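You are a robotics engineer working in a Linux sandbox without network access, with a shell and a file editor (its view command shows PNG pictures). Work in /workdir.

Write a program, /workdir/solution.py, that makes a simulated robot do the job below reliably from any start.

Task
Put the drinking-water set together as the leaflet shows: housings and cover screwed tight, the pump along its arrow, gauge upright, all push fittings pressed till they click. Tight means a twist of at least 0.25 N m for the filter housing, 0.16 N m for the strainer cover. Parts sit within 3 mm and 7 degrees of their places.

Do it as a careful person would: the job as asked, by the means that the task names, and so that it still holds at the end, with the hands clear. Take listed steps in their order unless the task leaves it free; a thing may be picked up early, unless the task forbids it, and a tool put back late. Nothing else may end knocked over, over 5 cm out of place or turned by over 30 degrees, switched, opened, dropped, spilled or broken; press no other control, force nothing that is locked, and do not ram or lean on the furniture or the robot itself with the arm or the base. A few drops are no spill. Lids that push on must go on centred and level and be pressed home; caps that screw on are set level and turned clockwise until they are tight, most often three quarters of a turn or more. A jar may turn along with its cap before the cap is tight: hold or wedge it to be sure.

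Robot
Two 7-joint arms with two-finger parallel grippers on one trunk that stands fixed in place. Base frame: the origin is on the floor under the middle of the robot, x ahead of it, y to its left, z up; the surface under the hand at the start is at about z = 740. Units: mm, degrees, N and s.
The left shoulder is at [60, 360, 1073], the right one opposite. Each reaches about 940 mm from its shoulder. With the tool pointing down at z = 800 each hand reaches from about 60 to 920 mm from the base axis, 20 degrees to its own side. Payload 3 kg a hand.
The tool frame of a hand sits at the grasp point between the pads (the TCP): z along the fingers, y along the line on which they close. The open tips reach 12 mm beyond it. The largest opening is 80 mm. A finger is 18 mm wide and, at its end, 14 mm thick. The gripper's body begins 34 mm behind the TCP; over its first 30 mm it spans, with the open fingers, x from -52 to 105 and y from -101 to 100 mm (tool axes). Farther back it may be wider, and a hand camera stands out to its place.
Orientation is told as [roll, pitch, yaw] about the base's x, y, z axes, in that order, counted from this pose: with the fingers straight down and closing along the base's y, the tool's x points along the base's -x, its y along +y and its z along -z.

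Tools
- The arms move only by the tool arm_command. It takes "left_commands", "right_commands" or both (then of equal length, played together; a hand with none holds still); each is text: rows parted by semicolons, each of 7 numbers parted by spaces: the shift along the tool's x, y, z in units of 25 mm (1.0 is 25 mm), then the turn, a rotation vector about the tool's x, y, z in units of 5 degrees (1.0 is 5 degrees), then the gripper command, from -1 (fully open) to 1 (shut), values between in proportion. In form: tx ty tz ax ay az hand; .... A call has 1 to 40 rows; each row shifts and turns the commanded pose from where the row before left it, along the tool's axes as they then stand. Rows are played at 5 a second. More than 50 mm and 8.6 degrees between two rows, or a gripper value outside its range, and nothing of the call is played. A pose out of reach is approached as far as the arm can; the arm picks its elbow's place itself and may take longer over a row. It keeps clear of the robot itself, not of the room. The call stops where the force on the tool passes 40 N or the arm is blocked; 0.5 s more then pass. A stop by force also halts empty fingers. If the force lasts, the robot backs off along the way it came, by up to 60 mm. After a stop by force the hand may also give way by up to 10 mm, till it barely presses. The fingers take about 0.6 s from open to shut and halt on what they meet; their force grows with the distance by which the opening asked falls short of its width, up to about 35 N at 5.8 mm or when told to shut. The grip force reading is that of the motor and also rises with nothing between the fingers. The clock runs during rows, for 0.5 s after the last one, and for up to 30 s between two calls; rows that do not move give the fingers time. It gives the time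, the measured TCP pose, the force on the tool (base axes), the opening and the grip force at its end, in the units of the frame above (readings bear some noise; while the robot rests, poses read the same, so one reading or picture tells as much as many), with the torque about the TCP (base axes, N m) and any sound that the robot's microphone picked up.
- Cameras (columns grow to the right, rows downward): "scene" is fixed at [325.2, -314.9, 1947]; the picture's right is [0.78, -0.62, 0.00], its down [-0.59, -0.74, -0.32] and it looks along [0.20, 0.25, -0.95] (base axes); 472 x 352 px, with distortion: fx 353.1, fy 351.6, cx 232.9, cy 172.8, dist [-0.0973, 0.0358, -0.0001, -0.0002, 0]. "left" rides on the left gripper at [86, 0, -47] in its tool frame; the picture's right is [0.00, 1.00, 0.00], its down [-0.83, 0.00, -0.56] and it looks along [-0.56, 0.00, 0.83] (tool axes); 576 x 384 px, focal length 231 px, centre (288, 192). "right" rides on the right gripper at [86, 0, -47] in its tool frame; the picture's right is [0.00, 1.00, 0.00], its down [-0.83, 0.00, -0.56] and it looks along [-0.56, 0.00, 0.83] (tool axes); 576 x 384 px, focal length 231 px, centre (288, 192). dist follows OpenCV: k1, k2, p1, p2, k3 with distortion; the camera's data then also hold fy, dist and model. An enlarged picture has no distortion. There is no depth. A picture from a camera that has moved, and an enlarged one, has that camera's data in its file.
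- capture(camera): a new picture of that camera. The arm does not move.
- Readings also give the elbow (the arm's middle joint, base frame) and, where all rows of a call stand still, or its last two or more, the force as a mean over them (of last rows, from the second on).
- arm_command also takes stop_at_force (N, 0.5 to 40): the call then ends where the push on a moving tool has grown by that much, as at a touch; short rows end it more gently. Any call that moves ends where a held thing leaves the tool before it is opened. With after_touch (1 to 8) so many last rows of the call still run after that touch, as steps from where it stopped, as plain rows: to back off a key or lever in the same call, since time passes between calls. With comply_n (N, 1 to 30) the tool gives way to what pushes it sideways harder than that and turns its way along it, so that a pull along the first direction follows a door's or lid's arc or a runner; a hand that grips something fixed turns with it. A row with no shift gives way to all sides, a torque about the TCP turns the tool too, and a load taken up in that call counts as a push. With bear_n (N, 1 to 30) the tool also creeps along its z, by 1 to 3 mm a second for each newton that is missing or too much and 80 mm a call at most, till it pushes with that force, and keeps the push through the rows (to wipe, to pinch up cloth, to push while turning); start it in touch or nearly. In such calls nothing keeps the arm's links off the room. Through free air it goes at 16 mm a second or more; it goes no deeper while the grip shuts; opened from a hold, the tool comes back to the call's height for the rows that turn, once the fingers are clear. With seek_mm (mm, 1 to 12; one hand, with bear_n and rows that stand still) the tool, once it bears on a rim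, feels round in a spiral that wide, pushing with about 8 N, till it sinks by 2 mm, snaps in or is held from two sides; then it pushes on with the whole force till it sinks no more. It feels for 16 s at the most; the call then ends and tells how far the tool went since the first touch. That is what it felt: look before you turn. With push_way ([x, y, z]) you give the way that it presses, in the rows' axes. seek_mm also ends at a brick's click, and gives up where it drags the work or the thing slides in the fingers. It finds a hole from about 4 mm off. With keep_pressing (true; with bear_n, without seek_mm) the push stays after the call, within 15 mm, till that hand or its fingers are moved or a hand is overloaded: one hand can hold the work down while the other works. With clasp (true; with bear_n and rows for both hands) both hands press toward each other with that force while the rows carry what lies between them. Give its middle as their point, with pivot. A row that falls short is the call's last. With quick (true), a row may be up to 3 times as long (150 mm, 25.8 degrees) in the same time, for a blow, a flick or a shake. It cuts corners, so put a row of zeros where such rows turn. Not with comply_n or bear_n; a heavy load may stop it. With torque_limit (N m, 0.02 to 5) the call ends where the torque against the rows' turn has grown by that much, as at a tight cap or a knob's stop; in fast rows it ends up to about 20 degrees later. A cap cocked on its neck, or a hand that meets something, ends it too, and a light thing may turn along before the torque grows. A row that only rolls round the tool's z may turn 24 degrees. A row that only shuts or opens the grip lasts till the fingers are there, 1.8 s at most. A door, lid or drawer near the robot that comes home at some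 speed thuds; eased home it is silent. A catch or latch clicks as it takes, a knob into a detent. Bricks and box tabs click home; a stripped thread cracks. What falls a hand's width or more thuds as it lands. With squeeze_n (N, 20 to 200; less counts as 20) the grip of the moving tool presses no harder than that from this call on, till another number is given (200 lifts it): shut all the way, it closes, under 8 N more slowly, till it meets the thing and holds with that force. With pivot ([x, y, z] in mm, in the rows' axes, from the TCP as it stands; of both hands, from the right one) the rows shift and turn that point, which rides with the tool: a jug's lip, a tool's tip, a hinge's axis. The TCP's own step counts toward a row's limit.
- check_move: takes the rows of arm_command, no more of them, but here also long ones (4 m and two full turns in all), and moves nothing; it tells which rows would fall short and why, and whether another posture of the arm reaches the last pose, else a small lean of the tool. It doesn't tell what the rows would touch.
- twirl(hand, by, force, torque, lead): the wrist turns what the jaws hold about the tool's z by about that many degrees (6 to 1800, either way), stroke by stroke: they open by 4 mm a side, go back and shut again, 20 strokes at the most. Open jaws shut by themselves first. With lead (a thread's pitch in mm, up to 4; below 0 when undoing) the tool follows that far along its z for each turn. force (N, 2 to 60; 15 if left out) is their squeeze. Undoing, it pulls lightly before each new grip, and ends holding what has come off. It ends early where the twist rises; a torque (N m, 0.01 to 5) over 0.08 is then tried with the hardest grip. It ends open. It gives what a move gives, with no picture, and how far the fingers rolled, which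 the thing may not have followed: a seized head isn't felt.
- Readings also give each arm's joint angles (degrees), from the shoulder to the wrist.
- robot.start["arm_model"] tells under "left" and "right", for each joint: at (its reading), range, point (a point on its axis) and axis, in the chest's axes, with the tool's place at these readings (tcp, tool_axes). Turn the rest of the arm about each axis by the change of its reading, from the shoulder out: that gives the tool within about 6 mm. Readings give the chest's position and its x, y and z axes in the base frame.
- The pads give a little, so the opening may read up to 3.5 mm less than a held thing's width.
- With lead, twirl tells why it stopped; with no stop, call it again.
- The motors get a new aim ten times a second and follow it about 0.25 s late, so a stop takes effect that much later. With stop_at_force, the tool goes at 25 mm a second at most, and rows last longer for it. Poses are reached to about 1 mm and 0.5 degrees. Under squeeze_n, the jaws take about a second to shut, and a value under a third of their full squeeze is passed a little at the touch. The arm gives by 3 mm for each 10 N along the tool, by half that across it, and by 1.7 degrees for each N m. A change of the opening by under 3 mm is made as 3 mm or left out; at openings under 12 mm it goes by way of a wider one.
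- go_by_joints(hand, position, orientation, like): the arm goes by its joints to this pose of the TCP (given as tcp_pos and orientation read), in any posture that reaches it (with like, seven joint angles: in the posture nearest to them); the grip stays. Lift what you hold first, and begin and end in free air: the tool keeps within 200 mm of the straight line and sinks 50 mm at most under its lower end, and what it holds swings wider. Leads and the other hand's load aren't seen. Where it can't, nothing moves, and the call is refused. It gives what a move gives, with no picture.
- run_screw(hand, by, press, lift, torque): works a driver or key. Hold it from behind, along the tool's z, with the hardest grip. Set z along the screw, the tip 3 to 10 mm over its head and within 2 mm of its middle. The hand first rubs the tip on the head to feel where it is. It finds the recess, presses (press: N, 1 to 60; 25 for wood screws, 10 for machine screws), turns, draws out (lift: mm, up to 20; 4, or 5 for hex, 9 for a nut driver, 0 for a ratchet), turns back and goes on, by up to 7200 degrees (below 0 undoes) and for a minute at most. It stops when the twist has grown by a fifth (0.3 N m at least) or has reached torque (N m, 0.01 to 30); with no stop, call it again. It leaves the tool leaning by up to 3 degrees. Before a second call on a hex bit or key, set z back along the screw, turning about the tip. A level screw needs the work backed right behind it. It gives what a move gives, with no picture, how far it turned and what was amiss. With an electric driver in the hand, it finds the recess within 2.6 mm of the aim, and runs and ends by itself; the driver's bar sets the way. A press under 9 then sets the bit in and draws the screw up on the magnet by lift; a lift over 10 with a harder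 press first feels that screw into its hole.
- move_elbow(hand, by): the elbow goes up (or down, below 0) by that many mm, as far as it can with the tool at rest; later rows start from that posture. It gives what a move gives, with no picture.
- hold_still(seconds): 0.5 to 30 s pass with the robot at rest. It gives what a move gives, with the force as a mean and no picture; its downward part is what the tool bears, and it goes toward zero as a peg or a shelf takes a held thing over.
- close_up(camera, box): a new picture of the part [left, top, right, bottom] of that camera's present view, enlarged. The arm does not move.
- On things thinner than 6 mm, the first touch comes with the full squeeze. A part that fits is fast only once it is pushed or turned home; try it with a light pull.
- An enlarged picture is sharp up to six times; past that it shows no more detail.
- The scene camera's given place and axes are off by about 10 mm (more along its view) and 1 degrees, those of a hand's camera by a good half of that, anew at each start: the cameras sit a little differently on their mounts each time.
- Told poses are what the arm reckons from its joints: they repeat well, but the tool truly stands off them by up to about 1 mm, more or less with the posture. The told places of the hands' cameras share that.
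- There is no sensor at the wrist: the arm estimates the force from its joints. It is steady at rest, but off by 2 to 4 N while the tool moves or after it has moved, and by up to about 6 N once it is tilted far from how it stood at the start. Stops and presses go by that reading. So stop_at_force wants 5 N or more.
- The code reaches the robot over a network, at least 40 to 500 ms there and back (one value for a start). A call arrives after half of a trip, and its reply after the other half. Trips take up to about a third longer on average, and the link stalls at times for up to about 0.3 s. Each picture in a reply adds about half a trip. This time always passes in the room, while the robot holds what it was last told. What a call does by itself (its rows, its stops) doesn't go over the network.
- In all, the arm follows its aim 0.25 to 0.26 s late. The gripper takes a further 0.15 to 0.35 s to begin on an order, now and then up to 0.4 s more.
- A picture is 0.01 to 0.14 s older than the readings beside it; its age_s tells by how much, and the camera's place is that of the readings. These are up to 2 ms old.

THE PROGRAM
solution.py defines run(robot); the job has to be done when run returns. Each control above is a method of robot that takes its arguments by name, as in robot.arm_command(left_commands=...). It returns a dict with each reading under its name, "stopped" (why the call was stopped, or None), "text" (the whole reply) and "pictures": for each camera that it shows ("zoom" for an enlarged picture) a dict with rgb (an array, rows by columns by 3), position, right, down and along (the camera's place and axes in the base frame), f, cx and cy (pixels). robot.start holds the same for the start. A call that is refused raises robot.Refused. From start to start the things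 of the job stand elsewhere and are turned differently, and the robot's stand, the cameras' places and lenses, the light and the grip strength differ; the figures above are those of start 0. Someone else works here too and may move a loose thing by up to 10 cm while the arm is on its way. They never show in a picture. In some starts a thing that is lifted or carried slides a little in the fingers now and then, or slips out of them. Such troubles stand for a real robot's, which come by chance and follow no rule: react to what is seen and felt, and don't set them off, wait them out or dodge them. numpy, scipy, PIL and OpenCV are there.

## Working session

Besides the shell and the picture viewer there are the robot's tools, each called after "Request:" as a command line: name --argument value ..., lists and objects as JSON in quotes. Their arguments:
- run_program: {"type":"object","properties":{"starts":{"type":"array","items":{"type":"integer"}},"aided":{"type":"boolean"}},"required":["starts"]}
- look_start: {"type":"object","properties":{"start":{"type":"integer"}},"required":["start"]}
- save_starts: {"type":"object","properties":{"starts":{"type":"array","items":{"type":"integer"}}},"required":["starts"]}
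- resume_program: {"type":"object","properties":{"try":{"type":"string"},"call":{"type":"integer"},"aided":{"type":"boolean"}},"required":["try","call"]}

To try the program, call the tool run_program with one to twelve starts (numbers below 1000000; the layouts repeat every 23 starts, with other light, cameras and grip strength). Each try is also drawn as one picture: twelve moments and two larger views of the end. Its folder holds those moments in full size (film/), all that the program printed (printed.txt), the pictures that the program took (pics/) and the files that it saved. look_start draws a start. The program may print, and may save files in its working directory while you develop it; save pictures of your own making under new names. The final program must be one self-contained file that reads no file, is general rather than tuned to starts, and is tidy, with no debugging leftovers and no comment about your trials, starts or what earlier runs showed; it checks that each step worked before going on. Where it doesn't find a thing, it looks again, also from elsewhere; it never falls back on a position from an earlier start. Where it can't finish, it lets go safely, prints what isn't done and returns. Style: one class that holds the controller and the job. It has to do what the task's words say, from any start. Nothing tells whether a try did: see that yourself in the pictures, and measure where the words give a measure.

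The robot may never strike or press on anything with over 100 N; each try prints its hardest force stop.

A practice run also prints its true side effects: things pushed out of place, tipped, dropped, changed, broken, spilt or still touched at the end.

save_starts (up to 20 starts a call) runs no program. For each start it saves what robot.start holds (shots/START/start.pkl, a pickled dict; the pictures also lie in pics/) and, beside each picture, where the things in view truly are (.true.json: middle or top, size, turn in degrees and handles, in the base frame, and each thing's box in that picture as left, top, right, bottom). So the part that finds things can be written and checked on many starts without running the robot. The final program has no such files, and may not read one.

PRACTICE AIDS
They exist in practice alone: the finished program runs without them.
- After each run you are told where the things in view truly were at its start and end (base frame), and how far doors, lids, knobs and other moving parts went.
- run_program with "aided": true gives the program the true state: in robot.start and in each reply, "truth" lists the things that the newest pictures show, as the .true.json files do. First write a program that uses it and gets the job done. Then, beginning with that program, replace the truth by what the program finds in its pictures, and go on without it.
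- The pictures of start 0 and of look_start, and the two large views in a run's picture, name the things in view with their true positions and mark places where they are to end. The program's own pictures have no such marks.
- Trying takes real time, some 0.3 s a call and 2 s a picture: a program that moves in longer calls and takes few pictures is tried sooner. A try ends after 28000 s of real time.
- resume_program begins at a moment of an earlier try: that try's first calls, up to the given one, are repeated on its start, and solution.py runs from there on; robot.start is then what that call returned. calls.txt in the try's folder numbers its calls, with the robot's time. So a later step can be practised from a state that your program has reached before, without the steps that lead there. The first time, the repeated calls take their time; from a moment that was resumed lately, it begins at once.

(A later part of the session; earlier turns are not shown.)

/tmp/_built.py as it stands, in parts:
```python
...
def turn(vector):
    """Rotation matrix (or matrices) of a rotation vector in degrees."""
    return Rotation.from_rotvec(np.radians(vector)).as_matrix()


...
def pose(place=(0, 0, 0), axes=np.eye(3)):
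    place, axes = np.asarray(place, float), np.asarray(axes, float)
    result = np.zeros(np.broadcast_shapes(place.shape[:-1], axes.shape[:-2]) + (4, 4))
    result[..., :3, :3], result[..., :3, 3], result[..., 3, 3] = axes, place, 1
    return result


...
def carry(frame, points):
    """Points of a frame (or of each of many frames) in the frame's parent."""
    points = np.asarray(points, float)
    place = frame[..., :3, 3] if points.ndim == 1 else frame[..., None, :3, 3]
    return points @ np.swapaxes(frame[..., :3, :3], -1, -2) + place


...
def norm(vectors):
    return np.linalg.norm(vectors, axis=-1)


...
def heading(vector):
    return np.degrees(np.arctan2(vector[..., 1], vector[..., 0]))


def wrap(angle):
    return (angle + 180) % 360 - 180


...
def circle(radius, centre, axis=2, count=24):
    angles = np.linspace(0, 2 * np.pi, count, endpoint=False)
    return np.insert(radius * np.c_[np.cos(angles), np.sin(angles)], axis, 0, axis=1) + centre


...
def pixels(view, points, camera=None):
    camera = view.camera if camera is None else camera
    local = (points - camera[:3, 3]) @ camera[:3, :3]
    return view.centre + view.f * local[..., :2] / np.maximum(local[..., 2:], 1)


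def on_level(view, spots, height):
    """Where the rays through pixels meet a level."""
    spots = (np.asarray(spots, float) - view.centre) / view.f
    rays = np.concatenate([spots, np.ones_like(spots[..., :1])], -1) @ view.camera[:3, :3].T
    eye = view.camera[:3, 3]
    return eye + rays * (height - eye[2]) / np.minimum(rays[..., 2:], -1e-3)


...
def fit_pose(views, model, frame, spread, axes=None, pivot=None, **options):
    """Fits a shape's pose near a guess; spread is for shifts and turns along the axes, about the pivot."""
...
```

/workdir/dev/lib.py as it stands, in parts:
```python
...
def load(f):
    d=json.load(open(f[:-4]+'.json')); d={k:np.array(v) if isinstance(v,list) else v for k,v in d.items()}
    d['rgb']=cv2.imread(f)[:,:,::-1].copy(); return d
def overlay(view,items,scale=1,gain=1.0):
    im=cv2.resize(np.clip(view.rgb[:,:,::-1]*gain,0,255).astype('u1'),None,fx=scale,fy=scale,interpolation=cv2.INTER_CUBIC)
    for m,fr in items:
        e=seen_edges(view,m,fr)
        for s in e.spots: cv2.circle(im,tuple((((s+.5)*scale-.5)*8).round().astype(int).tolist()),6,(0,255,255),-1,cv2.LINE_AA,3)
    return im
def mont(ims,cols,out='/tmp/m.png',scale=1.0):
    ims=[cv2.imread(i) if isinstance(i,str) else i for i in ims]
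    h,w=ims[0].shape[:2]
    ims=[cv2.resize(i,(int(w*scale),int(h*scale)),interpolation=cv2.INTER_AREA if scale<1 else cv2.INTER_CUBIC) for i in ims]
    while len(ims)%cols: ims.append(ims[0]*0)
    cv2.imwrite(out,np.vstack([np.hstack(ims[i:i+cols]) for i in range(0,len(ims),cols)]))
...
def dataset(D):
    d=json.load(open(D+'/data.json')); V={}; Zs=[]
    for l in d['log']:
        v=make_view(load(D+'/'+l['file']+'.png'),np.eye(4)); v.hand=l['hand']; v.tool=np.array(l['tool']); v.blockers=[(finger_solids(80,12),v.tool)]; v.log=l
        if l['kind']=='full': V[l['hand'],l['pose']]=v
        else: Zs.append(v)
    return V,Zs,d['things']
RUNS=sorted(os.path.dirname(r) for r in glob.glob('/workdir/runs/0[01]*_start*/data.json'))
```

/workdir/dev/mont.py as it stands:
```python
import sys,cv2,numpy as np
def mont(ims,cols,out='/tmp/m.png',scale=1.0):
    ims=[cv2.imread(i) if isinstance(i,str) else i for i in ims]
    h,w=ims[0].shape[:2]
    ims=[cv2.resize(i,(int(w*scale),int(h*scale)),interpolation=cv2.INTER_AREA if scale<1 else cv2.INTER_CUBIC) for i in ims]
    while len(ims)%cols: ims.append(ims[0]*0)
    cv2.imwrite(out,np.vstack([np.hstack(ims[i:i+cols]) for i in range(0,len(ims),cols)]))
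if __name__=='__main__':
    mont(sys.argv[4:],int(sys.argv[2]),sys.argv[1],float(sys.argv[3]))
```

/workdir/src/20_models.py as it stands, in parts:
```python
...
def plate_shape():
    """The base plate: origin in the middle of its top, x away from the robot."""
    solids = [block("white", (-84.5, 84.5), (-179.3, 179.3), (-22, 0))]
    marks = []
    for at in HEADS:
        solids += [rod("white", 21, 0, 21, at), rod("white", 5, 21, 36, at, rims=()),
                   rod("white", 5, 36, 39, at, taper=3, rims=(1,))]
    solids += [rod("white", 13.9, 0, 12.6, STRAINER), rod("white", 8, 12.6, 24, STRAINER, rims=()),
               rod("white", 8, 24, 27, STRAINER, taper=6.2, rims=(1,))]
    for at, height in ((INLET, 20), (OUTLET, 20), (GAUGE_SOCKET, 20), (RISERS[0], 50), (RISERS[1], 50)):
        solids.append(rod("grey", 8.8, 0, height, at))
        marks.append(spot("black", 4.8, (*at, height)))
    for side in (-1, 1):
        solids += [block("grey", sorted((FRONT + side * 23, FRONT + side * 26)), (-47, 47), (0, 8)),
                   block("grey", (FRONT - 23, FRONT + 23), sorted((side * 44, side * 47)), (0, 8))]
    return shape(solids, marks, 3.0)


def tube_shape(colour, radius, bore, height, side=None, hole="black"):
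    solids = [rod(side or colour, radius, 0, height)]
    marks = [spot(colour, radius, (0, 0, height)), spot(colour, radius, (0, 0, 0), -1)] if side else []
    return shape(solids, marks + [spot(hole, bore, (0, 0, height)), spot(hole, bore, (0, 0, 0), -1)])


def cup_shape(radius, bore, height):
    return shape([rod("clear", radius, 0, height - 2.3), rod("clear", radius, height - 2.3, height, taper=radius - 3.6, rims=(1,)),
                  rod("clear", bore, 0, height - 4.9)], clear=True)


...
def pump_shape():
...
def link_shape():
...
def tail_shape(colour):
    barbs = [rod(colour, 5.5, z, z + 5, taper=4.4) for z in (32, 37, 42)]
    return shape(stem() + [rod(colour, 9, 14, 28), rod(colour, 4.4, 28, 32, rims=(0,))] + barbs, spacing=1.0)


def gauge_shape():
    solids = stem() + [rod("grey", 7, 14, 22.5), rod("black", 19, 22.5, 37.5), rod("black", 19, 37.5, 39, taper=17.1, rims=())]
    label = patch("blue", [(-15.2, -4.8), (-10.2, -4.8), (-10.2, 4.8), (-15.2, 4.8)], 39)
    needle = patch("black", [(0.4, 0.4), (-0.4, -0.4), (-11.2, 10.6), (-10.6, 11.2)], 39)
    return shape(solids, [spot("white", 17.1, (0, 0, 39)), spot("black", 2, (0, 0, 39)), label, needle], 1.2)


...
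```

```bash
cd /workdir/runs/015_start0 ; grep -v "\[815\|\[918" printed.txt | cut -c1-420; cd pics; python3 /workdir/dev/mont.py /tmp/m.png 3 0.8 $(ls *left.png | head -10 | tail -9)
```

```text
 t179 [427.1, 115.0, 783.4] [1.7, 47.7, -144.0] F [0.7, 2.4, -1.7] T [-0.28, -0.09, 0.13] w 74.8 0.1 j7 -19.5 stopped in row 4 (left hand): the force on the tool passed its limit at 54 N (the readings are from after the stop); the commanded pose is now the measured one {'stopped in row 4 (left hand)': 'the force on the tool passed its limit at 54 N (the readings are from after the stop); the commanded pose is now the
 t180 [431.1, 115.6, 783.7] [1.7, 48.6, -144.1] F [0.9, 1.5, 2.1] T [-0.11, 0.05, 0.16] w 74.8 0.1 j7 -19.3 stopped in row 2 (left hand): the force on the tool passed its limit at 50 N (the readings are from after the stop); the commanded pose is now the measured one {'stopped in row 2 (left hand)': 'the force on the tool passed its limit at 50 N (the readings are from after the stop); the commanded pose is now the m
 t181 [432.9, 116.0, 783.9] [2.0, 48.5, -144.1] F [-1.7, 1.2, 5.0] T [-0.17, -0.03, 0.11] w 74.8 0.1 j7 -19.2 stopped in row 2 (left hand): the force on the tool passed its limit at 63 N (the readings are from after the stop); the commanded pose is now the measured one {'stopped in row 2 (left hand)': 'the force on the tool passed its limit at 63 N (the readings are from after the stop); the commanded pose is now the
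 t182 [434.0, 116.7, 783.8] [1.7, 48.4, -144.4] F [-1.9, 3.0, 5.7] T [-0.48, 0.18, -0.11] w 74.8 0.0 j7 -19.6 stopped in row 1 (left hand): the force on the tool passed its limit at 48 N (the readings are from after the stop); the commanded pose is now the measured one {'stopped in row 1 (left hand)': 'the force on the tool passed its limit at 48 N (the readings are from after the stop); the commanded pose is now the
off [  7.45   8.1  -15.7 ] [-1.25 -1.59 -0.42] [24.5, 25.0, 20.1, 140.8, -91.6, 54.7, -19.6]
gripped t184 [434.1, 116.5, 784.7] [1.8, 49.1, -144.1] F [0.2, 0.7, 7.1] T [0.0, -0.05, 0.19] w 54.8 34.7 j7 -19.4  
lift t186 [433.1, 116.8, 913.6] [1.7, 48.9, -144.1] F [1.1, 2.8, -3.0] T [-0.13, -0.05, 0.06] w 54.1 33.5 j7 -39.1  
    filter housing [437.0, 120.0, 896.0] yaw 134.0 tilt 90 [56.0, 56.0, 105.0] [856.0, 935.0]
    filter housing [537.0, 96.0, 975.0] yaw -151.0 tilt 10 [56.0, 56.0, 105.0] [917.0, 1034.0]
over t204 [712.7, 37.6, 913.2] [-0.1, -40.1, -10.2] F [-0.7, 0.6, -3.3] T [0.21, -0.06, 0.28] w 52.9 29.0 j7 81.4 stopped in row 6 (left hand): the force on the tool changed by as much as was asked; the commanded pose now lies on the row's line, as far along as the tool got {'stopped in row 6 (left hand)': "the force on the tool changed by as much as was asked; the commanded pose now lies on the row's line, as far al
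    filter housing [731.0, 34.0, 910.0] yaw -154.0 tilt 6 [56.0, 56.0, 105.0] [854.0, 966.0]
down t205 [712.1, 38.2, 911.0] [0.1, -40.3, -10.4] F [-0.9, 1.5, 1.4] T [0.08, 0.03, 0.22] w 52.9 28.6 j7 82.4  
down t207 [712.2, 38.3, 909.2] [0.3, -40.4, -10.5] F [0.4, 2.1, 5.2] T [0.13, -0.05, 0.15] w 52.5 34.1 j7 82.9  
down t208 [713.1, 37.6, 907.5] [0.4, -40.6, -10.6] F [1.8, 0.1, 9.9] T [0.19, -0.07, 0.27] w 52.2 32.6 j7 83.9  
down t210 [713.0, 37.4, 899.5] [0.1, -40.0, -10.3] F [-0.5, 2.5, -5.2] T [0.1, -0.12, 0.13] w 51.8 30.5 j7 83.6  
down t211 [712.2, 38.0, 893.7] [0.0, -40.0, -10.3] F [0.1, 0.7, -3.4] T [0.25, -0.07, 0.37] w 51.4 30.6 j7 85.2  
    filter housing [734.0, 34.0, 889.0] yaw -151.0 tilt 28 [56.0, 56.0, 105.0] [825.0, 954.0]
open t213 [712.2, 37.9, 893.7] [0.1, -40.0, -10.3] F [0.4, 1.1, -2.3] T [0.14, -0.07, 0.3] w 64.5 0.1 j7 85.2  
    filter housing [687.0, 37.0, 831.0] yaw -151.0 tilt 27 [56.0, 56.0, 105.0] [768.0, 895.0]
twirl t226 [713.0, 38.0, 869.3] [0.0, 0.1, -0.2] F [-0.6, 1.0, -1.1] T [-0.26, -0.25, 0.0] w 0.3 0.1 j7 38.5 the jaws are shut, and hold nothing {'fingers rolled': 0.0, 'strokes': 0}
r_force: 0.0
right_joint angles: [-8.5, -36.0, -16.4, 150.2, -10.5, 65.1, -17.4]
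right_elbow: [-63.9, -365.1, 1375.1]
chest position: [0.0, -0.0, 1072.9]
chest axes: [[1.0, 0.0, 0.0], [0.0, 1.0, 0.0], [0.0, 0.0, 1.0]]
stops so far: 4, the hardest at 63 N
fingers rolled: 0.0
strokes: 0
stopped: the jaws are shut, and hold nothing
    filter housing [686.0, 38.0, 831.0] yaw -152.0 tilt 28 [56.0, 56.0, 105.0] [767.0, 895.0]
twirl t229 [713.0, 38.0, 869.3] [0.0, 0.1, -0.1] F [-0.7, 0.9, -1.2] T [-0.26, -0.23, -0.01] w 0.3 0.1 j7 38.5 the jaws are shut, and hold nothing {'fingers rolled': 0.0, 'strokes': 0}
r_force: 0.1
right_joint angles: [-8.5, -36.0, -16.4, 150.2, -10.5, 65.1, -17.4]
right_elbow: [-63.9, -365.1, 1375.1]
chest position: [0.0, -0.0, 1072.9]
chest axes: [[1.0, 0.0, 0.0], [0.0, 1.0, 0.0], [0.0, 0.0, 1.0]]
stops so far: 4, the hardest at 63 N
fingers rolled: 0.0
strokes: 0
stopped: the jaws are shut, and hold nothing
    filter housing [686.0, 38.0, 831.0] yaw -152.0 tilt 28 [56.0, 56.0, 105.0] [767.0, 895.0]
twirl t231 [713.0, 38.0, 869.3] [0.0, 0.1, -0.1] F [-0.9, 1.0, -1.2] T [-0.26, -0.24, 0.0] w 0.3 0.1 j7 38.5 the jaws are shut, and hold nothing {'fingers rolled': 0.0, 'strokes': 0}

    filter housing [686.0, 38.0, 831.0] yaw -152.0 tilt 28 [56.0, 56.0, 105.0] [767.0, 895.0]
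twirl t234 [713.0, 38.0, 869.3] [0.0, 0.1, -0.1] F [-1.0, 1.0, -1.2] T [-0.26, -0.24, -0.01] w 0.3 0.0 j7 38.5 the jaws are shut, and hold nothing {'fingers rolled': 0.0, 'strokes': 0}

    filter housing [686.0, 38.0, 831.0] yaw -152.0 tilt 28 [56.0, 56.0, 105.0] [767.0, 895.0]
twirl t236 [713.0, 38.0, 869.3] [0.0, 0.1, -0.1] F [-0.8, 1.0, -1.2] T [-0.25, -0.24, -0.01] w 0.3 0.0 j7 38.5 the jaws are shut, and hold nothing {'fingers rolled': 0.0, 'strokes': 0}

    filter housing [686.0, 38.0, 831.0] yaw -152.0 tilt 28 [56.0, 56.0, 105.0] [767.0, 895.0]
twirl t238 [713.0, 38.0, 869.3] [0.0, 0.1, -0.1] F [-1.0, 1.0, -1.1] T [-0.27, -0.25, 0.0] w 0.3 0.1 j7 38.5 the jaws are shut, and hold nothing {'fingers rolled': 0.0, 'strokes': 0}

    filter housing [686.0, 38.0, 831.0] yaw -152.0 tilt 28 [56.0, 56.0, 105.0] [767.0, 895.0]
twirl t241 [713.0, 38.0, 869.3] [0.0, 0.1, -0.1] F [-1.0, 1.1, -1.1] T [-0.28, -0.26, -0.01] w 0.3 0.0 j7 38.5 the jaws are shut, and hold nothing {'fingers rolled': 0.0, 'strokes': 0}

    filter housing [686.0, 38.0, 831.0] yaw -152.0 tilt 28 [56.0, 56.0, 105.0] [767.0, 895.0]
twirl t243 [713.0, 38.0, 869.3] [0.0, 0.1, -0.1] F [-1.0, 1.0, -1.2] T [-0.25, -0.25, -0.01] w 0.3 0.3 j7 38.5 the jaws are shut, and hold nothing {'fingers rolled': 0.0, 'strokes': 0}

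    filter housing [686.0, 38.0, 831.0] yaw -152.0 tilt 28 [56.0, 56.0, 105.0] [767.0, 895.0]
```

View /tmp/m.png

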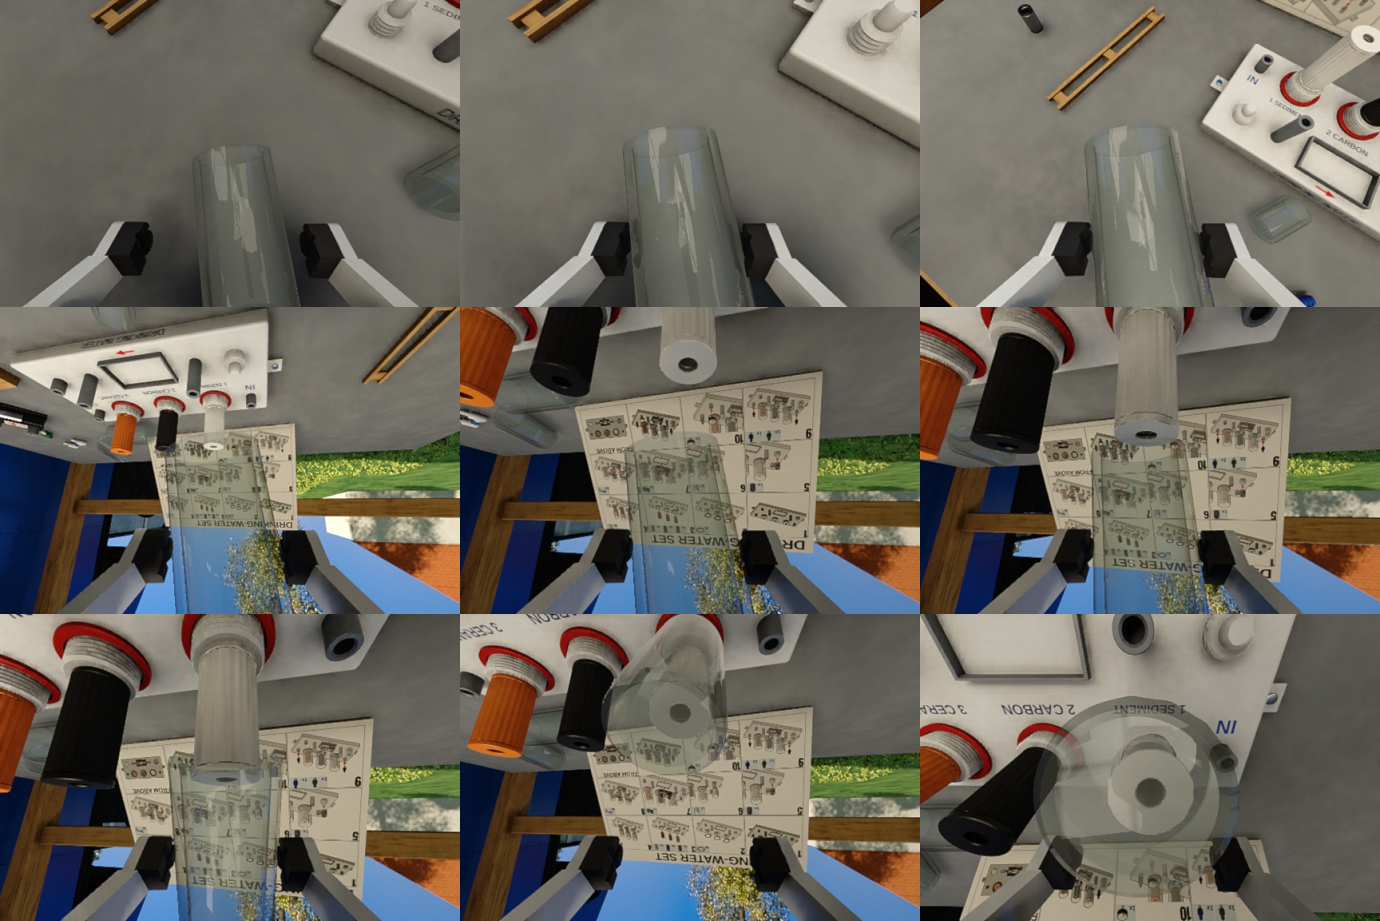

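```bash
cd /workdir
sed -i 's/block("white", (-84.5, 84.5), (-179.3, 179.3), (-22, 0))/block("white", (-84.5, 84.5), (-179.3, 179.3), (-23, 0))/' src/20_models.py
cat > /tmp/t3.py <<'E'
import sys; sys.path.insert(0,'/workdir/dev')
from lib import *
cal=pickle.load(open('/workdir/dev/cal.pkl','rb'))
ims=[]
for D in RUNS:
    V,Zs,T=dataset(D)
    for k in (('right',1),('left',1)):
        v=V[k]; rgb=cv2.GaussianBlur(v.rgb,(0,0),1.0)+8
        L=np.log(rgb); a=L[...,0]-L[...,1]; b=L[...,2]-L[...,1]
        v.camera=v.told@cal[D,k[0]][1]
        g=on_level(v,np.stack(np.meshgrid(np.arange(576),np.arange(384)),-1),740)
        m=(g[...,0]>350)&(g[...,0]<1000)&(g[...,1]>-700)&(g[...,1]<540)
        a0,b0=np.median(a[m]),np.median(b[m])
        im=np.stack([128+(b-b0)*700,128+0*a,128+(a-a0)*700],-1)
        ims+= [v.rgb[40:270,60:540,::-1].astype('u1'),np.clip(im,0,255).astype('u1')[40:270,60:540]]
mont(ims[:24],4,'/tmp/m.png',0.9);mont(ims[24:],4,'/tmp/m2.png',0.9)
E
python3 /tmp/t3.py
```

```text
(no output)
```

View /tmp/m.png

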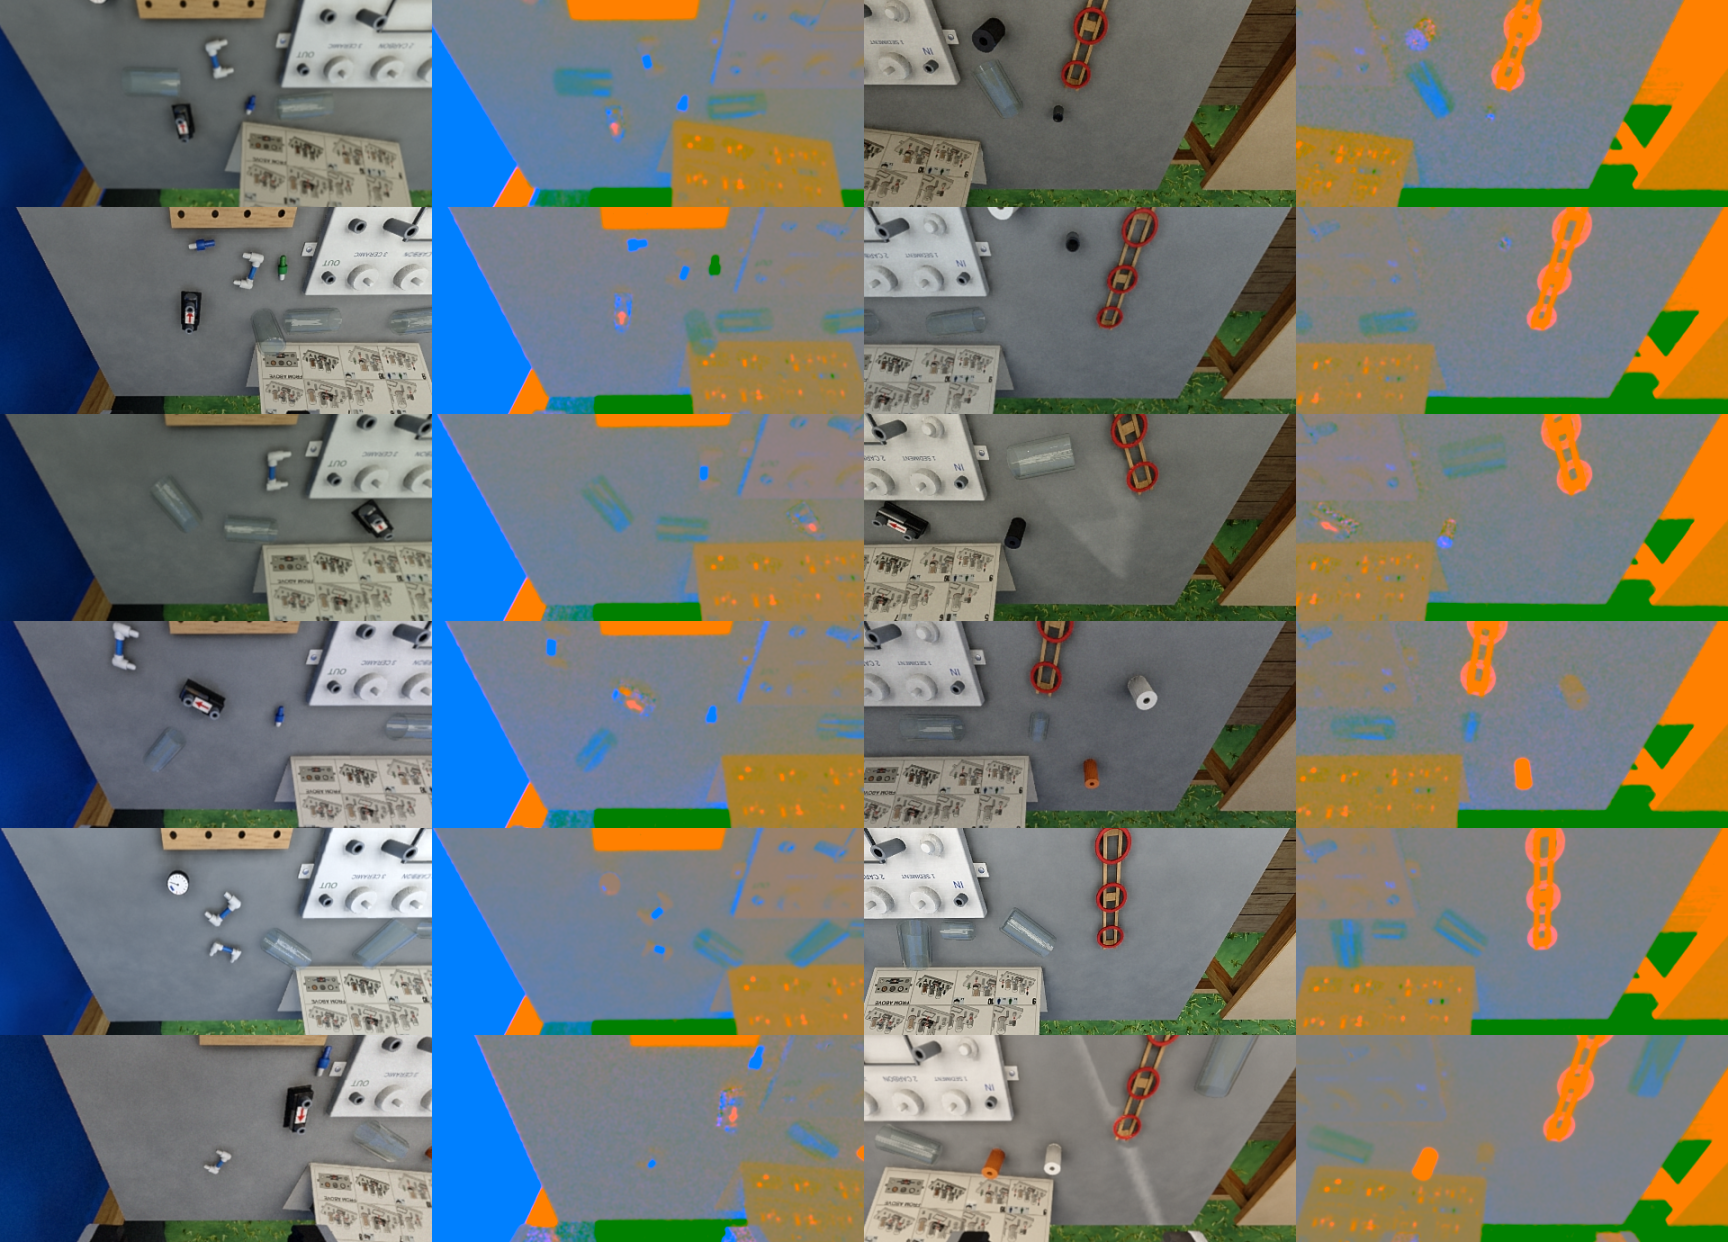

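```bash
cd /workdir && cat > /tmp/t4.py <<'E'
import sys; sys.path.insert(0,'/workdir/dev')
from lib import *
cal=pickle.load(open('/workdir/dev/cal.pkl','rb'))
H=cup_shape(27.5,23,105); C=cup_shape(20,15,56)
SIDE=turn(90*Y)
ims=[]
for D in RUNS:
    V,Zs,T=dataset(D)
    for v in Zs:
        n,c=v.log['name']
        if 'hous' not in n and 'cover' not in n: continue
        m=H if 'hous' in n else C
        t=[t for t in T if t['centre']==c][0]
        if t['tilt']<45: print('upright',D,t); continue
        v.camera=v.told@cal[D,v.hand][1]
        res=[]
        for yaw in range(0,360,15):
            R=turn(yaw*Z)@SIDE; fr=pose(np.array(c)-R@m.middle,R)
            f=fit_pose([v],m,fr,(1,1,.3,.2,.2,7),spans=(5,2.5,1.5),contrast=5,guesses=100)
            res.append((f.score,heading(f.frame[:3,2]),f))
        res.sort(key=lambda r:-r[0]); b=res[0]; o=[r for r in res if abs(wrap(r[1]-b[1]))>150][0]
        print(D[-8:],n,c,'truth yaw',t['yaw'],'fit %.1f'%b[1],carry(b[2].frame,m.middle)-c,'score %.3f other %.3f'%(b[0],o[0]),'scale %.1f'%(v.f/norm(v.camera[:3,3]-c)))
        im=overlay(v,[]); p=pixels(v,b[2].frame[:3,3]); cv2.circle(im,tuple(p.astype(int).tolist()),3,(0,0,255),-1)
        ims.append(im[20:-20,100:-100])
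mont(ims[:20],5,'/tmp/m.png',0.9);mont(ims[20:40],5,'/tmp/m2.png',0.9)
E
python3 /tmp/t4.py
```

```text
9_start1 filter housing [797.0, -226.0, 768.0] truth yaw 49.0 fit -83.5 [ 0.59 -0.52  0.1 ] score 0.382 other 0.312 scale 2.1
9_start1 filter housing [740.0, -538.0, 768.0] truth yaw 88.0 fit -91.6 [-0.12 -0.12  0.19] score 0.341 other 0.242 scale 2.1
9_start1 filter housing [764.0, 163.0, 768.0] truth yaw -162.0 fit 18.7 [ 0.29 -0.82  0.13] score 0.371 other 0.316 scale 1.9
9_start1 strainer cover [575.0, 204.0, 760.0] truth yaw -115.0 fit 64.4 [ 0.91 -1.02 -0.11] score 0.386 other 0.283 scale 2.9
_start12 strainer cover [509.0, -63.0, 760.0] truth yaw 140.0 fit -40.3 [-0.72 -0.18 -0.18] score 0.535 other 0.395 scale 2.4
upright /workdir/runs/010_start12 {'name': 'filter housing', 'centre': [827.0, -300.0, 792.0], 'size': [56.0, 56.0, 105.0], 'yaw': -85.0, 'tilt': 0, 'foot_top_z': [740.0, 845.0]}
_start12 filter housing [817.0, -200.0, 768.0] truth yaw 43.0 fit -87.6 [-0.93 -0.21 -0.01] score 0.477 other 0.377 scale 2.0
_start12 filter housing [816.0, 48.0, 768.0] truth yaw 98.0 fit -82.7 [-1.03 -0.37 -0.02] score 0.533 other 0.438 scale 2.1
_start13 filter housing [766.0, -485.0, 768.0] truth yaw -91.0 fit 32.5 [-0.09  0.09 -0.01] score 0.381 other 0.280 scale 2.3
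_start13 filter housing [826.0, -334.0, 768.0] truth yaw -95.0 fit 84.6 [-0.39 -0.    0.14] score 0.431 other 0.299 scale 2.3
_start13 strainer cover [397.0, 81.0, 760.0] truth yaw 141.0 fit -38.8 [-0.97  0.74  0.  ] score 0.508 other 0.389 scale 2.9
_start13 filter housing [670.0, 251.0, 768.0] truth yaw 101.0 fit -79.0 [-0.85 -0.03 -0.1 ] score 0.541 other 0.441 scale 2.3
_start18 filter housing [540.0, -202.0, 768.0] truth yaw -94.0 fit 89.3 [0.85 0.31 0.02] score 0.479 other 0.410 scale 2.0
_start18 filter housing [866.0, -531.0, 768.0] truth yaw -39.0 fit 141.2 [0.24 0.12 0.21] score 0.365 other 0.324 scale 2.3
_start18 filter housing [802.0, 18.0, 768.0] truth yaw -91.0 fit 88.3 [0.5  0.14 0.06] score 0.475 other 0.413 scale 2.2
_start18 strainer cover [803.0, 236.0, 760.0] truth yaw -12.0 fit 167.5 [0.18 0.34 0.  ] score 0.511 other 0.349 scale 2.8
0_start2 filter housing [819.0, -36.0, 768.0] truth yaw -147.0 fit -22.7 [-1.34 -0.33 -0.5 ] score 0.462 other 0.344 scale 1.7
0_start2 filter housing [829.0, -244.0, 768.0] truth yaw 55.0 fit -124.3 [-0.72  0.02 -0.05] score 0.417 other 0.331 scale 2.2
0_start2 filter housing [788.0, 212.0, 768.0] truth yaw 46.0 fit -133.8 [-0.67 -0.24  0.06] score 0.426 other 0.361 scale 1.9
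0_start2 strainer cover [785.0, 67.0, 760.0] truth yaw -3.0 fit 87.0 [-1.03 -0.18 -0.16] score 0.473 other 0.359 scale 3.2
_start20 filter housing [446.0, -282.0, 768.0] truth yaw 140.0 fit -98.3 [0.64 0.51 0.16] score 0.453 other 0.351 scale 1.9
_start20 filter housing [812.0, -47.0, 768.0] truth yaw -118.0 fit 62.2 [ 0.14  0.55 -0.02] score 0.404 other 0.340 scale 1.7
_start20 strainer cover [472.0, 218.0, 760.0] truth yaw 164.0 fit -15.9 [-0.38  0.52 -0.05] score 0.624 other 0.447 scale 2.7
_start20 filter housing [644.0, 547.0, 768.0] truth yaw 179.0 fit -0.2 [-0.47  2.08  0.12] score 0.378 other 0.298 scale 2.0
_start22 filter housing [773.0, -496.0, 768.0] truth yaw -104.0 fit 91.7 [0.48 0.67 0.3 ] score 0.523 other 0.405 scale 2.3
_start22 filter housing [953.0, -495.0, 768.0] truth yaw 12.0 fit -167.4 [-0.1   1.16  0.05] score 0.408 other 0.340 scale 2.4
_start22 strainer cover [875.0, -72.0, 760.0] truth yaw 7.0 fit -172.7 [ 0.2  -0.46 -0.36] score 0.421 other 0.320 scale 2.8
_start22 filter housing [920.0, 216.0, 768.0] truth yaw -176.0 fit 4.4 [-0.66  0.2   0.12] score 0.461 other 0.388 scale 2.0
0_start3 filter housing [727.0, -426.0, 768.0] truth yaw -162.0 fit -10.7 [-0.31 -0.84  0.06] score 0.382 other 0.291 scale 2.2
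0_start3 filter housing [931.0, -503.0, 768.0] truth yaw -98.0 fit 82.1 [-1.07 -0.2  -0.03] score 0.442 other 0.344 scale 2.3
0_start3 filter housing [526.0, 164.0, 768.0] truth yaw -157.0 fit 22.9 [ 0.29 -0.16 -0.09] score 0.401 other 0.307 scale 2.0
0_start3 strainer cover [504.0, 24.0, 760.0] truth yaw -138.0 fit 41.6 [ 0.52  0.52 -0.02] score 0.503 other 0.335 scale 3.2
0_start5 filter housing [686.0, -338.0, 768.0] truth yaw -147.0 fit 0.1 [0.94 0.34 0.14] score 0.541 other 0.437 scale 2.2
0_start5 filter housing [752.0, -422.0, 768.0] truth yaw -11.0 fit 169.1 [0.88 0.16 0.15] score 0.474 other 0.387 scale 2.2
0_start5 filter housing [846.0, 428.0, 768.0] truth yaw 6.0 fit -85.9 [-0.64  0.13  0.14] score 0.469 other 0.376 scale 2.3
0_start5 strainer cover [708.0, 305.0, 760.0] truth yaw 28.0 fit -152.1 [-0.43 -0.66 -0.06] score 0.469 other 0.351 scale 3.3
0_start6 filter housing [804.0, -265.0, 768.0] truth yaw 75.0 fit -105.5 [-0.68 -0.06  0.29] score 0.483 other 0.379 scale 2.2
0_start6 filter housing [875.0, 75.0, 768.0] truth yaw -86.0 fit 89.4 [-0.93 -0.27 -0.11] score 0.432 other 0.336 scale 2.2
0_start6 filter housing [835.0, 302.0, 768.0] truth yaw 5.0 fit -175.7 [-0.34 -0.31 -0.03] score 0.459 other 0.397 scale 1.8
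0_start6 strainer cover [425.0, 178.0, 760.0] truth yaw -83.0 fit 97.2 [-0.53  0.61 -0.07] score 0.505 other 0.379 scale 2.7
0_start7 filter housing [915.0, -297.0, 768.0] truth yaw -8.0 fit 112.8 [0.1  0.25 0.04] score 0.486 other 0.400 scale 2.3
0_start7 filter housing [767.0, -554.0, 768.0] truth yaw -91.0 fit 89.0 [-0.51  0.02  0.44] score 0.497 other 0.408 scale 2.2
0_start7 filter housing [872.0, 422.0, 768.0] truth yaw 113.0 fit -65.5 [0.56 1.13 0.21] score 0.414 other 0.344 scale 1.7
0_start7 strainer cover [729.0, 209.0, 760.0] truth yaw -118.0 fit 61.8 [0.81 0.82 0.12] score 0.484 other 0.439 scale 2.7
```

View /tmp/m.png

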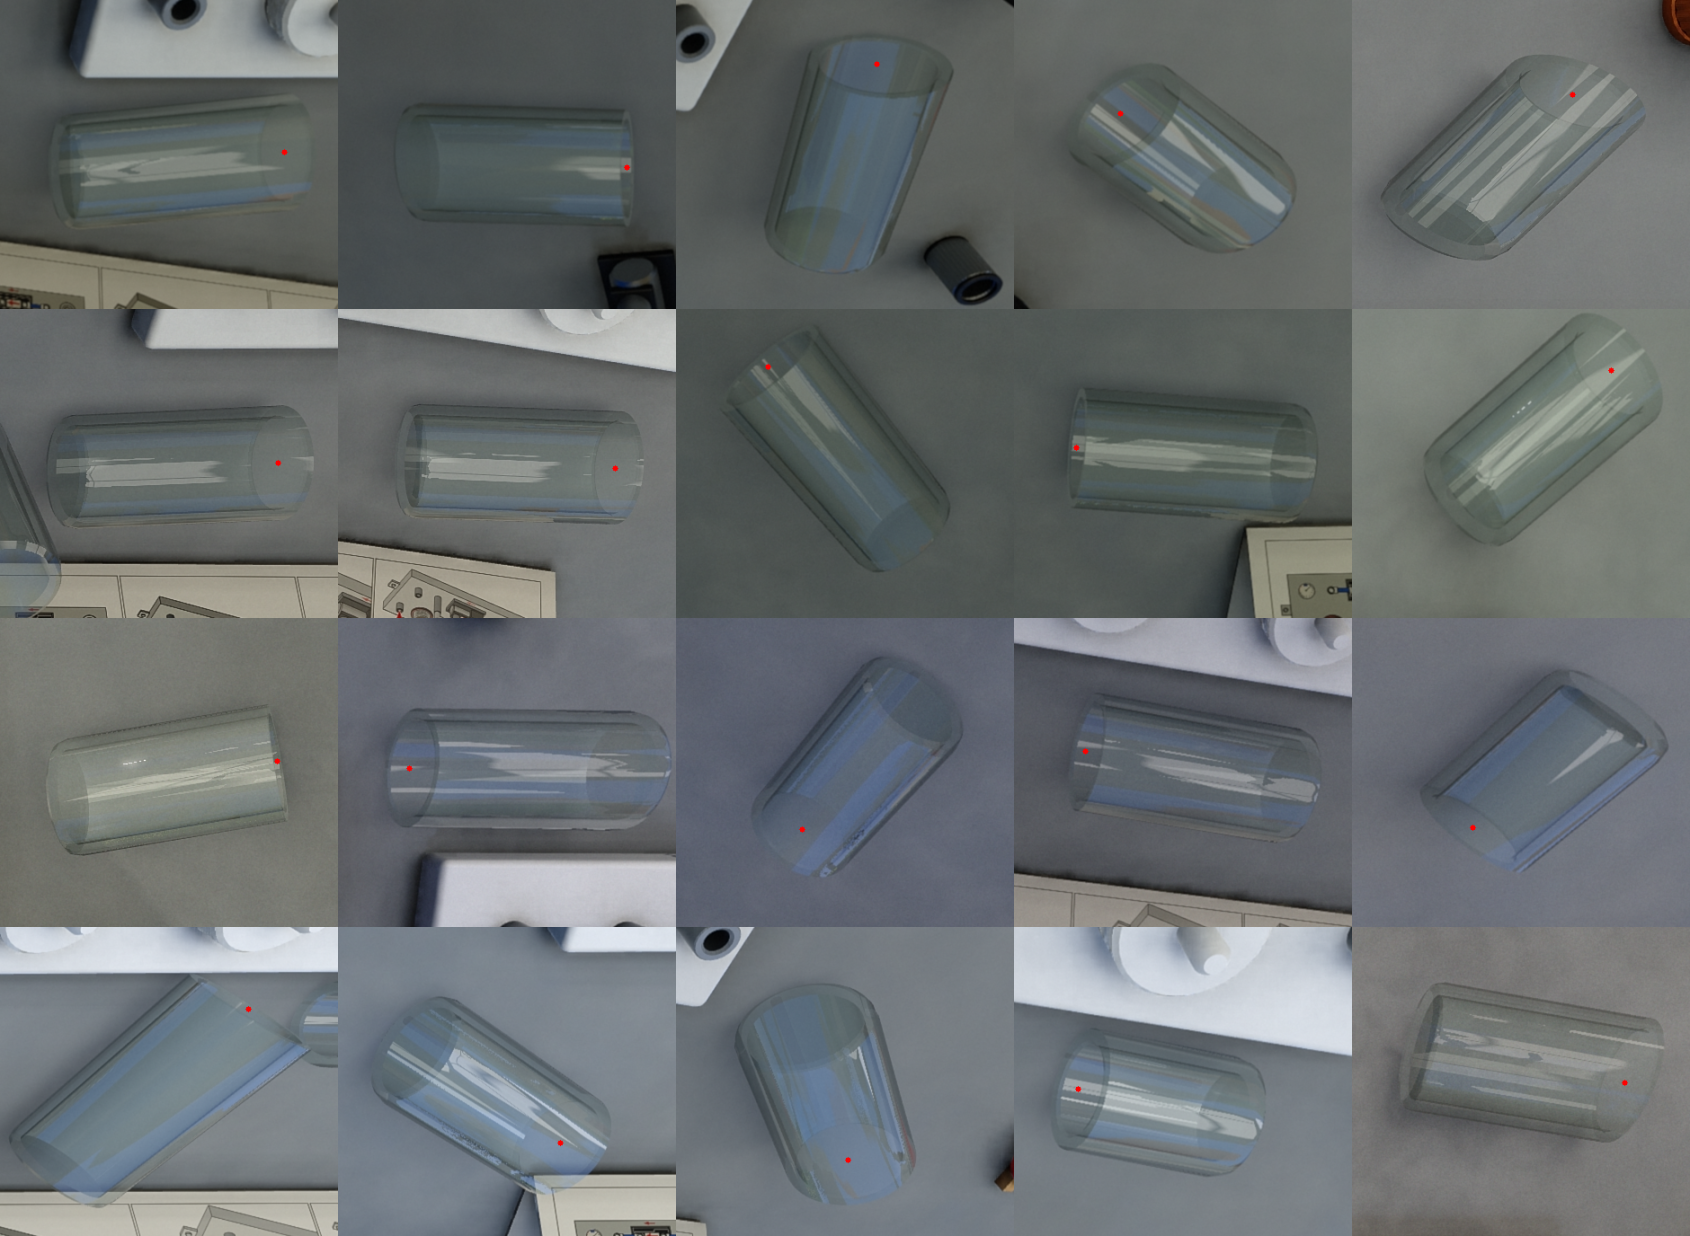

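```bash
cd /workdir && ls src dev && cat src/40_find.py | head -30 && tail -20 src/20_models.py
```

```text
dev:
ba.py
base.py
cal.pkl
e1.py
e2.py
exp_base.py
lib.py
mk.sh
mont.py

src:
00_head.py
10_geom.py
20_models.py
30_fit.py
40_find.py
50_arm.py
# ---------------------------------------------------------------- finding things

def plan_view(view, height, low, high, step):
    """The picture as laid on a level, rows along x and columns along y; where it is valid; the points."""
    xs, ys = (np.arange(a, b, step) for a, b in zip(low, high))
    points = np.stack([*np.meshgrid(xs, ys, indexing="ij"), np.full((len(xs), len(ys)), height)], -1)
    spots = pixels(view, points).astype(np.float32)
    valid = in_picture(view, spots) & (cv2.remap(covered(view), spots, None, cv2.INTER_NEAREST) == 0)
    return cv2.remap(view.rgb, spots, None, cv2.INTER_LINEAR), valid, points


def fill(image, spots, value):
    spots = np.clip(spots, -4000, 4000)
    cv2.fillConvexPoly(image, cv2.convexHull(np.round(spots * 8).astype(np.int32)), value, shift=3)


def covered(view):
    """The pixels that the view's blockers cover."""
    mask = np.zeros(view.rgb.shape[:2], np.uint8)
    for solids, frame in view.blockers:
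        for solid in solids:
            fill(mask, pixels(view, carry(frame, corners_of(solid))), 1)
    return mask


def find_plate(view):
    """A first guess of the plate's pose, from its pale outline and the dark frame of its tray."""
    step = 3.0
    plan, valid, points = plan_view(view, PLATE_TOP, (380, -480), (960, 420), step)
    pale = np.where(valid, np.log(plan.min(2) + 20), np.nan)
    return shape(stem() + [rod(colour, 9, 14, 28), rod(colour, 4.4, 28, 32, rims=(0,))] + barbs, spacing=1.0)


def gauge_shape():
    solids = stem() + [rod("grey", 7, 14, 22.5), rod("black", 19, 22.5, 37.5), rod("black", 19, 37.5, 39, taper=17.1, rims=())]
    label = patch("blue", [(-15.2, -4.8), (-10.2, -4.8), (-10.2, 4.8), (-15.2, 4.8)], 39)
    needle = patch("black", [(0.4, 0.4), (-0.4, -0.4), (-11.2, 10.6), (-10.6, 11.2)], 39)
    return shape(solids, [spot("white", 17.1, (0, 0, 39)), spot("black", 2, (0, 0, 39)), label, needle], 1.2)


PLATE = plate_shape()


def finger_solids(opening, margin=0.0):
    """The two fingers in the tool's frame."""
    return [block("hand", (-width - margin, width + margin), sorted((side * (opening / 2 + inner - margin), side * (opening / 2 + outer + margin))),
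                  (back - margin, front + margin))
            for side in (-1, 1) for width, inner, outer, back, front in ((9, 0, 14, -8, 12), (10, 2, 21, -22, -8), (11, 7, 27, -36, -22))]
```

```bash
cd /workdir
cat > /tmp/t5.py <<'E'
import sys; sys.path.insert(0,'/workdir/dev')
from lib import *
cal=pickle.load(open('/workdir/dev/cal.pkl','rb'))
SIDE=turn(90*Y)
M={'seal ring':tube_shape('red',29,22.8,5),'white cartridge':tube_shape('white',17,5.56,70),'black cartridge':tube_shape('black',17,5.56,70),'orange cartridge':tube_shape('orange',17,5.56,70),
'strainer mesh':tube_shape('black',11.4,8.8,34),'filter housing':cup_shape(27.5,23,105),'strainer cover':cup_shape(20,15,56),'water pump':pump_shape(),'link pipe':link_shape(),
'blue hose tail':tail_shape('blue'),'green hose tail':tail_shape('green'),'pressure gauge':gauge_shape()}
out={}
for D in RUNS:
    V,Zs,T=dataset(D); out[D]=[]
    for t in T:
        n,c=t['name'],np.array(t['centre']); m=M[n]
        vs=[v for v in Zs if v.log['name'][1]==t['centre']]
        if not vs: vs=list(V.values())
        for v in vs: v.camera=v.told@cal[D,v.hand][1]
        R0=SIDE if t['tilt']>45 else np.eye(3)
        yaws=[0] if t['tilt']<45 and n not in('water pump','pressure gauge') else [t['yaw']+90] if t['tilt']<45 else [t['yaw']+90,t['yaw']-90] if 'link' in n else range(0,360,15)
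        res=[]
        for yaw in yaws:
            R=turn(yaw*Z)@R0; fr=pose(c-R@m.middle,R)
            res.append(fit_pose(vs,m,fr,(1,1,.3,.2,.2,7),spans=(5,2.5,1.5),contrast=5 if m.clear else 12,guesses=100))
        b=max(res,key=lambda r:r.score); d=carry(b.frame,m.middle)-c
        if norm(d)>1.6 or b.score<.4 and not m.clear or t['tilt'] not in (0,90): print(D[-8:],n,c,t['tilt'],len(vs),d,'%.2f'%b.score)
        out[D].append((n,b.frame,b.score))
    print(D[-8:],len(T),[n for n in M if n not in [t['name'] for t in T]])
pickle.dump(out,open('/workdir/dev/gt.pkl','wb'))
for n in M: print(n,np.percentile([s for D in out for k,f,s in out[D] if k==n] or [0],[0,10,50,100]))
E
python3 /tmp/t5.py
```

```text
9_start1 water pump [ 851. -485.  765.] 0 1 [-1.58 -0.95  0.  ] 0.39
9_start1 16 ['pressure gauge']
_start12 black cartridge [469. 139. 775.] 0 1 [-0.43  1.71 -0.03] 0.64
_start12 strainer mesh [656. 301. 757.] 0 1 [-1.91  0.38 -0.09] 0.54
_start12 water pump [ 800. -468.  765.] 0 1 [-2.92  0.46 -0.07] 0.51
_start12 16 ['pressure gauge']
_start13 seal ring [711. 435. 750.] 0 1 [-1.85 -0.56 -0.21] 0.70
_start13 water pump [811. -70. 765.] 0 1 [-1.15 -0.89 -0.29] 0.38
_start13 16 ['pressure gauge']
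_start18 17 []
0_start2 seal ring [632. 368. 750.] 0 1 [-2.77 -0.68 -0.31] 0.77
0_start2 seal ring [721. 377. 750.] 0 1 [-2.1  -0.39 -0.34] 0.73
0_start2 seal ring [811. 386. 750.] 0 1 [-1.59 -1.26 -0.45] 0.63
0_start2 water pump [ 453. -173.  765.] 0 1 [-0.03 -2.04 -0.09] 0.47
0_start2 16 ['pressure gauge']
_start20 seal ring [598. 443. 750.] 0 1 [ 0.17  1.61 -0.01] 0.74
_start20 seal ring [687. 430. 750.] 0 1 [0.17 1.96 0.05] 0.67
_start20 seal ring [776. 416. 750.] 0 1 [ 0.61  1.61 -0.05] 0.68
_start20 filter housing [644. 547. 768.] 90 1 [-0.47  2.08  0.12] 0.38
_start20 16 ['pressure gauge']
_start22 16 ['pressure gauge']
0_start3 17 []
0_start5 water pump [ 445. -165.  765.] 0 1 [ 0.66 -1.61 -0.02] 0.58
0_start5 pressure gauge [ 850. -225.  760.] 0 1 [ 1.8   0.63 -0.21] 0.69
0_start5 17 []
0_start6 white cartridge [947. 375. 775.] 0 1 [-2.22  0.06 -0.4 ] 0.60
0_start6 seal ring [673. 409. 750.] 0 1 [-1.31  1.04 -0.16] 0.76
0_start6 17 []
0_start7 seal ring [583. 380. 750.] 0 1 [-0.22 -1.86 -0.22] 0.75
0_start7 seal ring [673. 386. 750.] 0 1 [-0.84 -1.44 -0.23] 0.70
0_start7 seal ring [763. 393. 750.] 0 1 [-0.97 -1.7  -0.22] 0.70
0_start7 16 ['pressure gauge']
seal ring [0.63 0.66 0.7  0.86]
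white cartridge [0.6  0.64 0.73 0.91]
black cartridge [0.45 0.47 0.64 0.7 ]
orange cartridge [0.58 0.59 0.77 0.89]
strainer mesh [0.42 0.5  0.54 0.65]
filter housing [0.34 0.38 0.45 0.54]
strainer cover [0.39 0.42 0.5  0.62]
water pump [0.38 0.39 0.49 0.58]
link pipe [0.44 0.6  0.64 0.71]
blue hose tail [0.4  0.46 0.55 0.64]
green hose tail [0.45 0.46 0.51 0.67]
pressure gauge [0.43 0.44 0.5  0.69]
```

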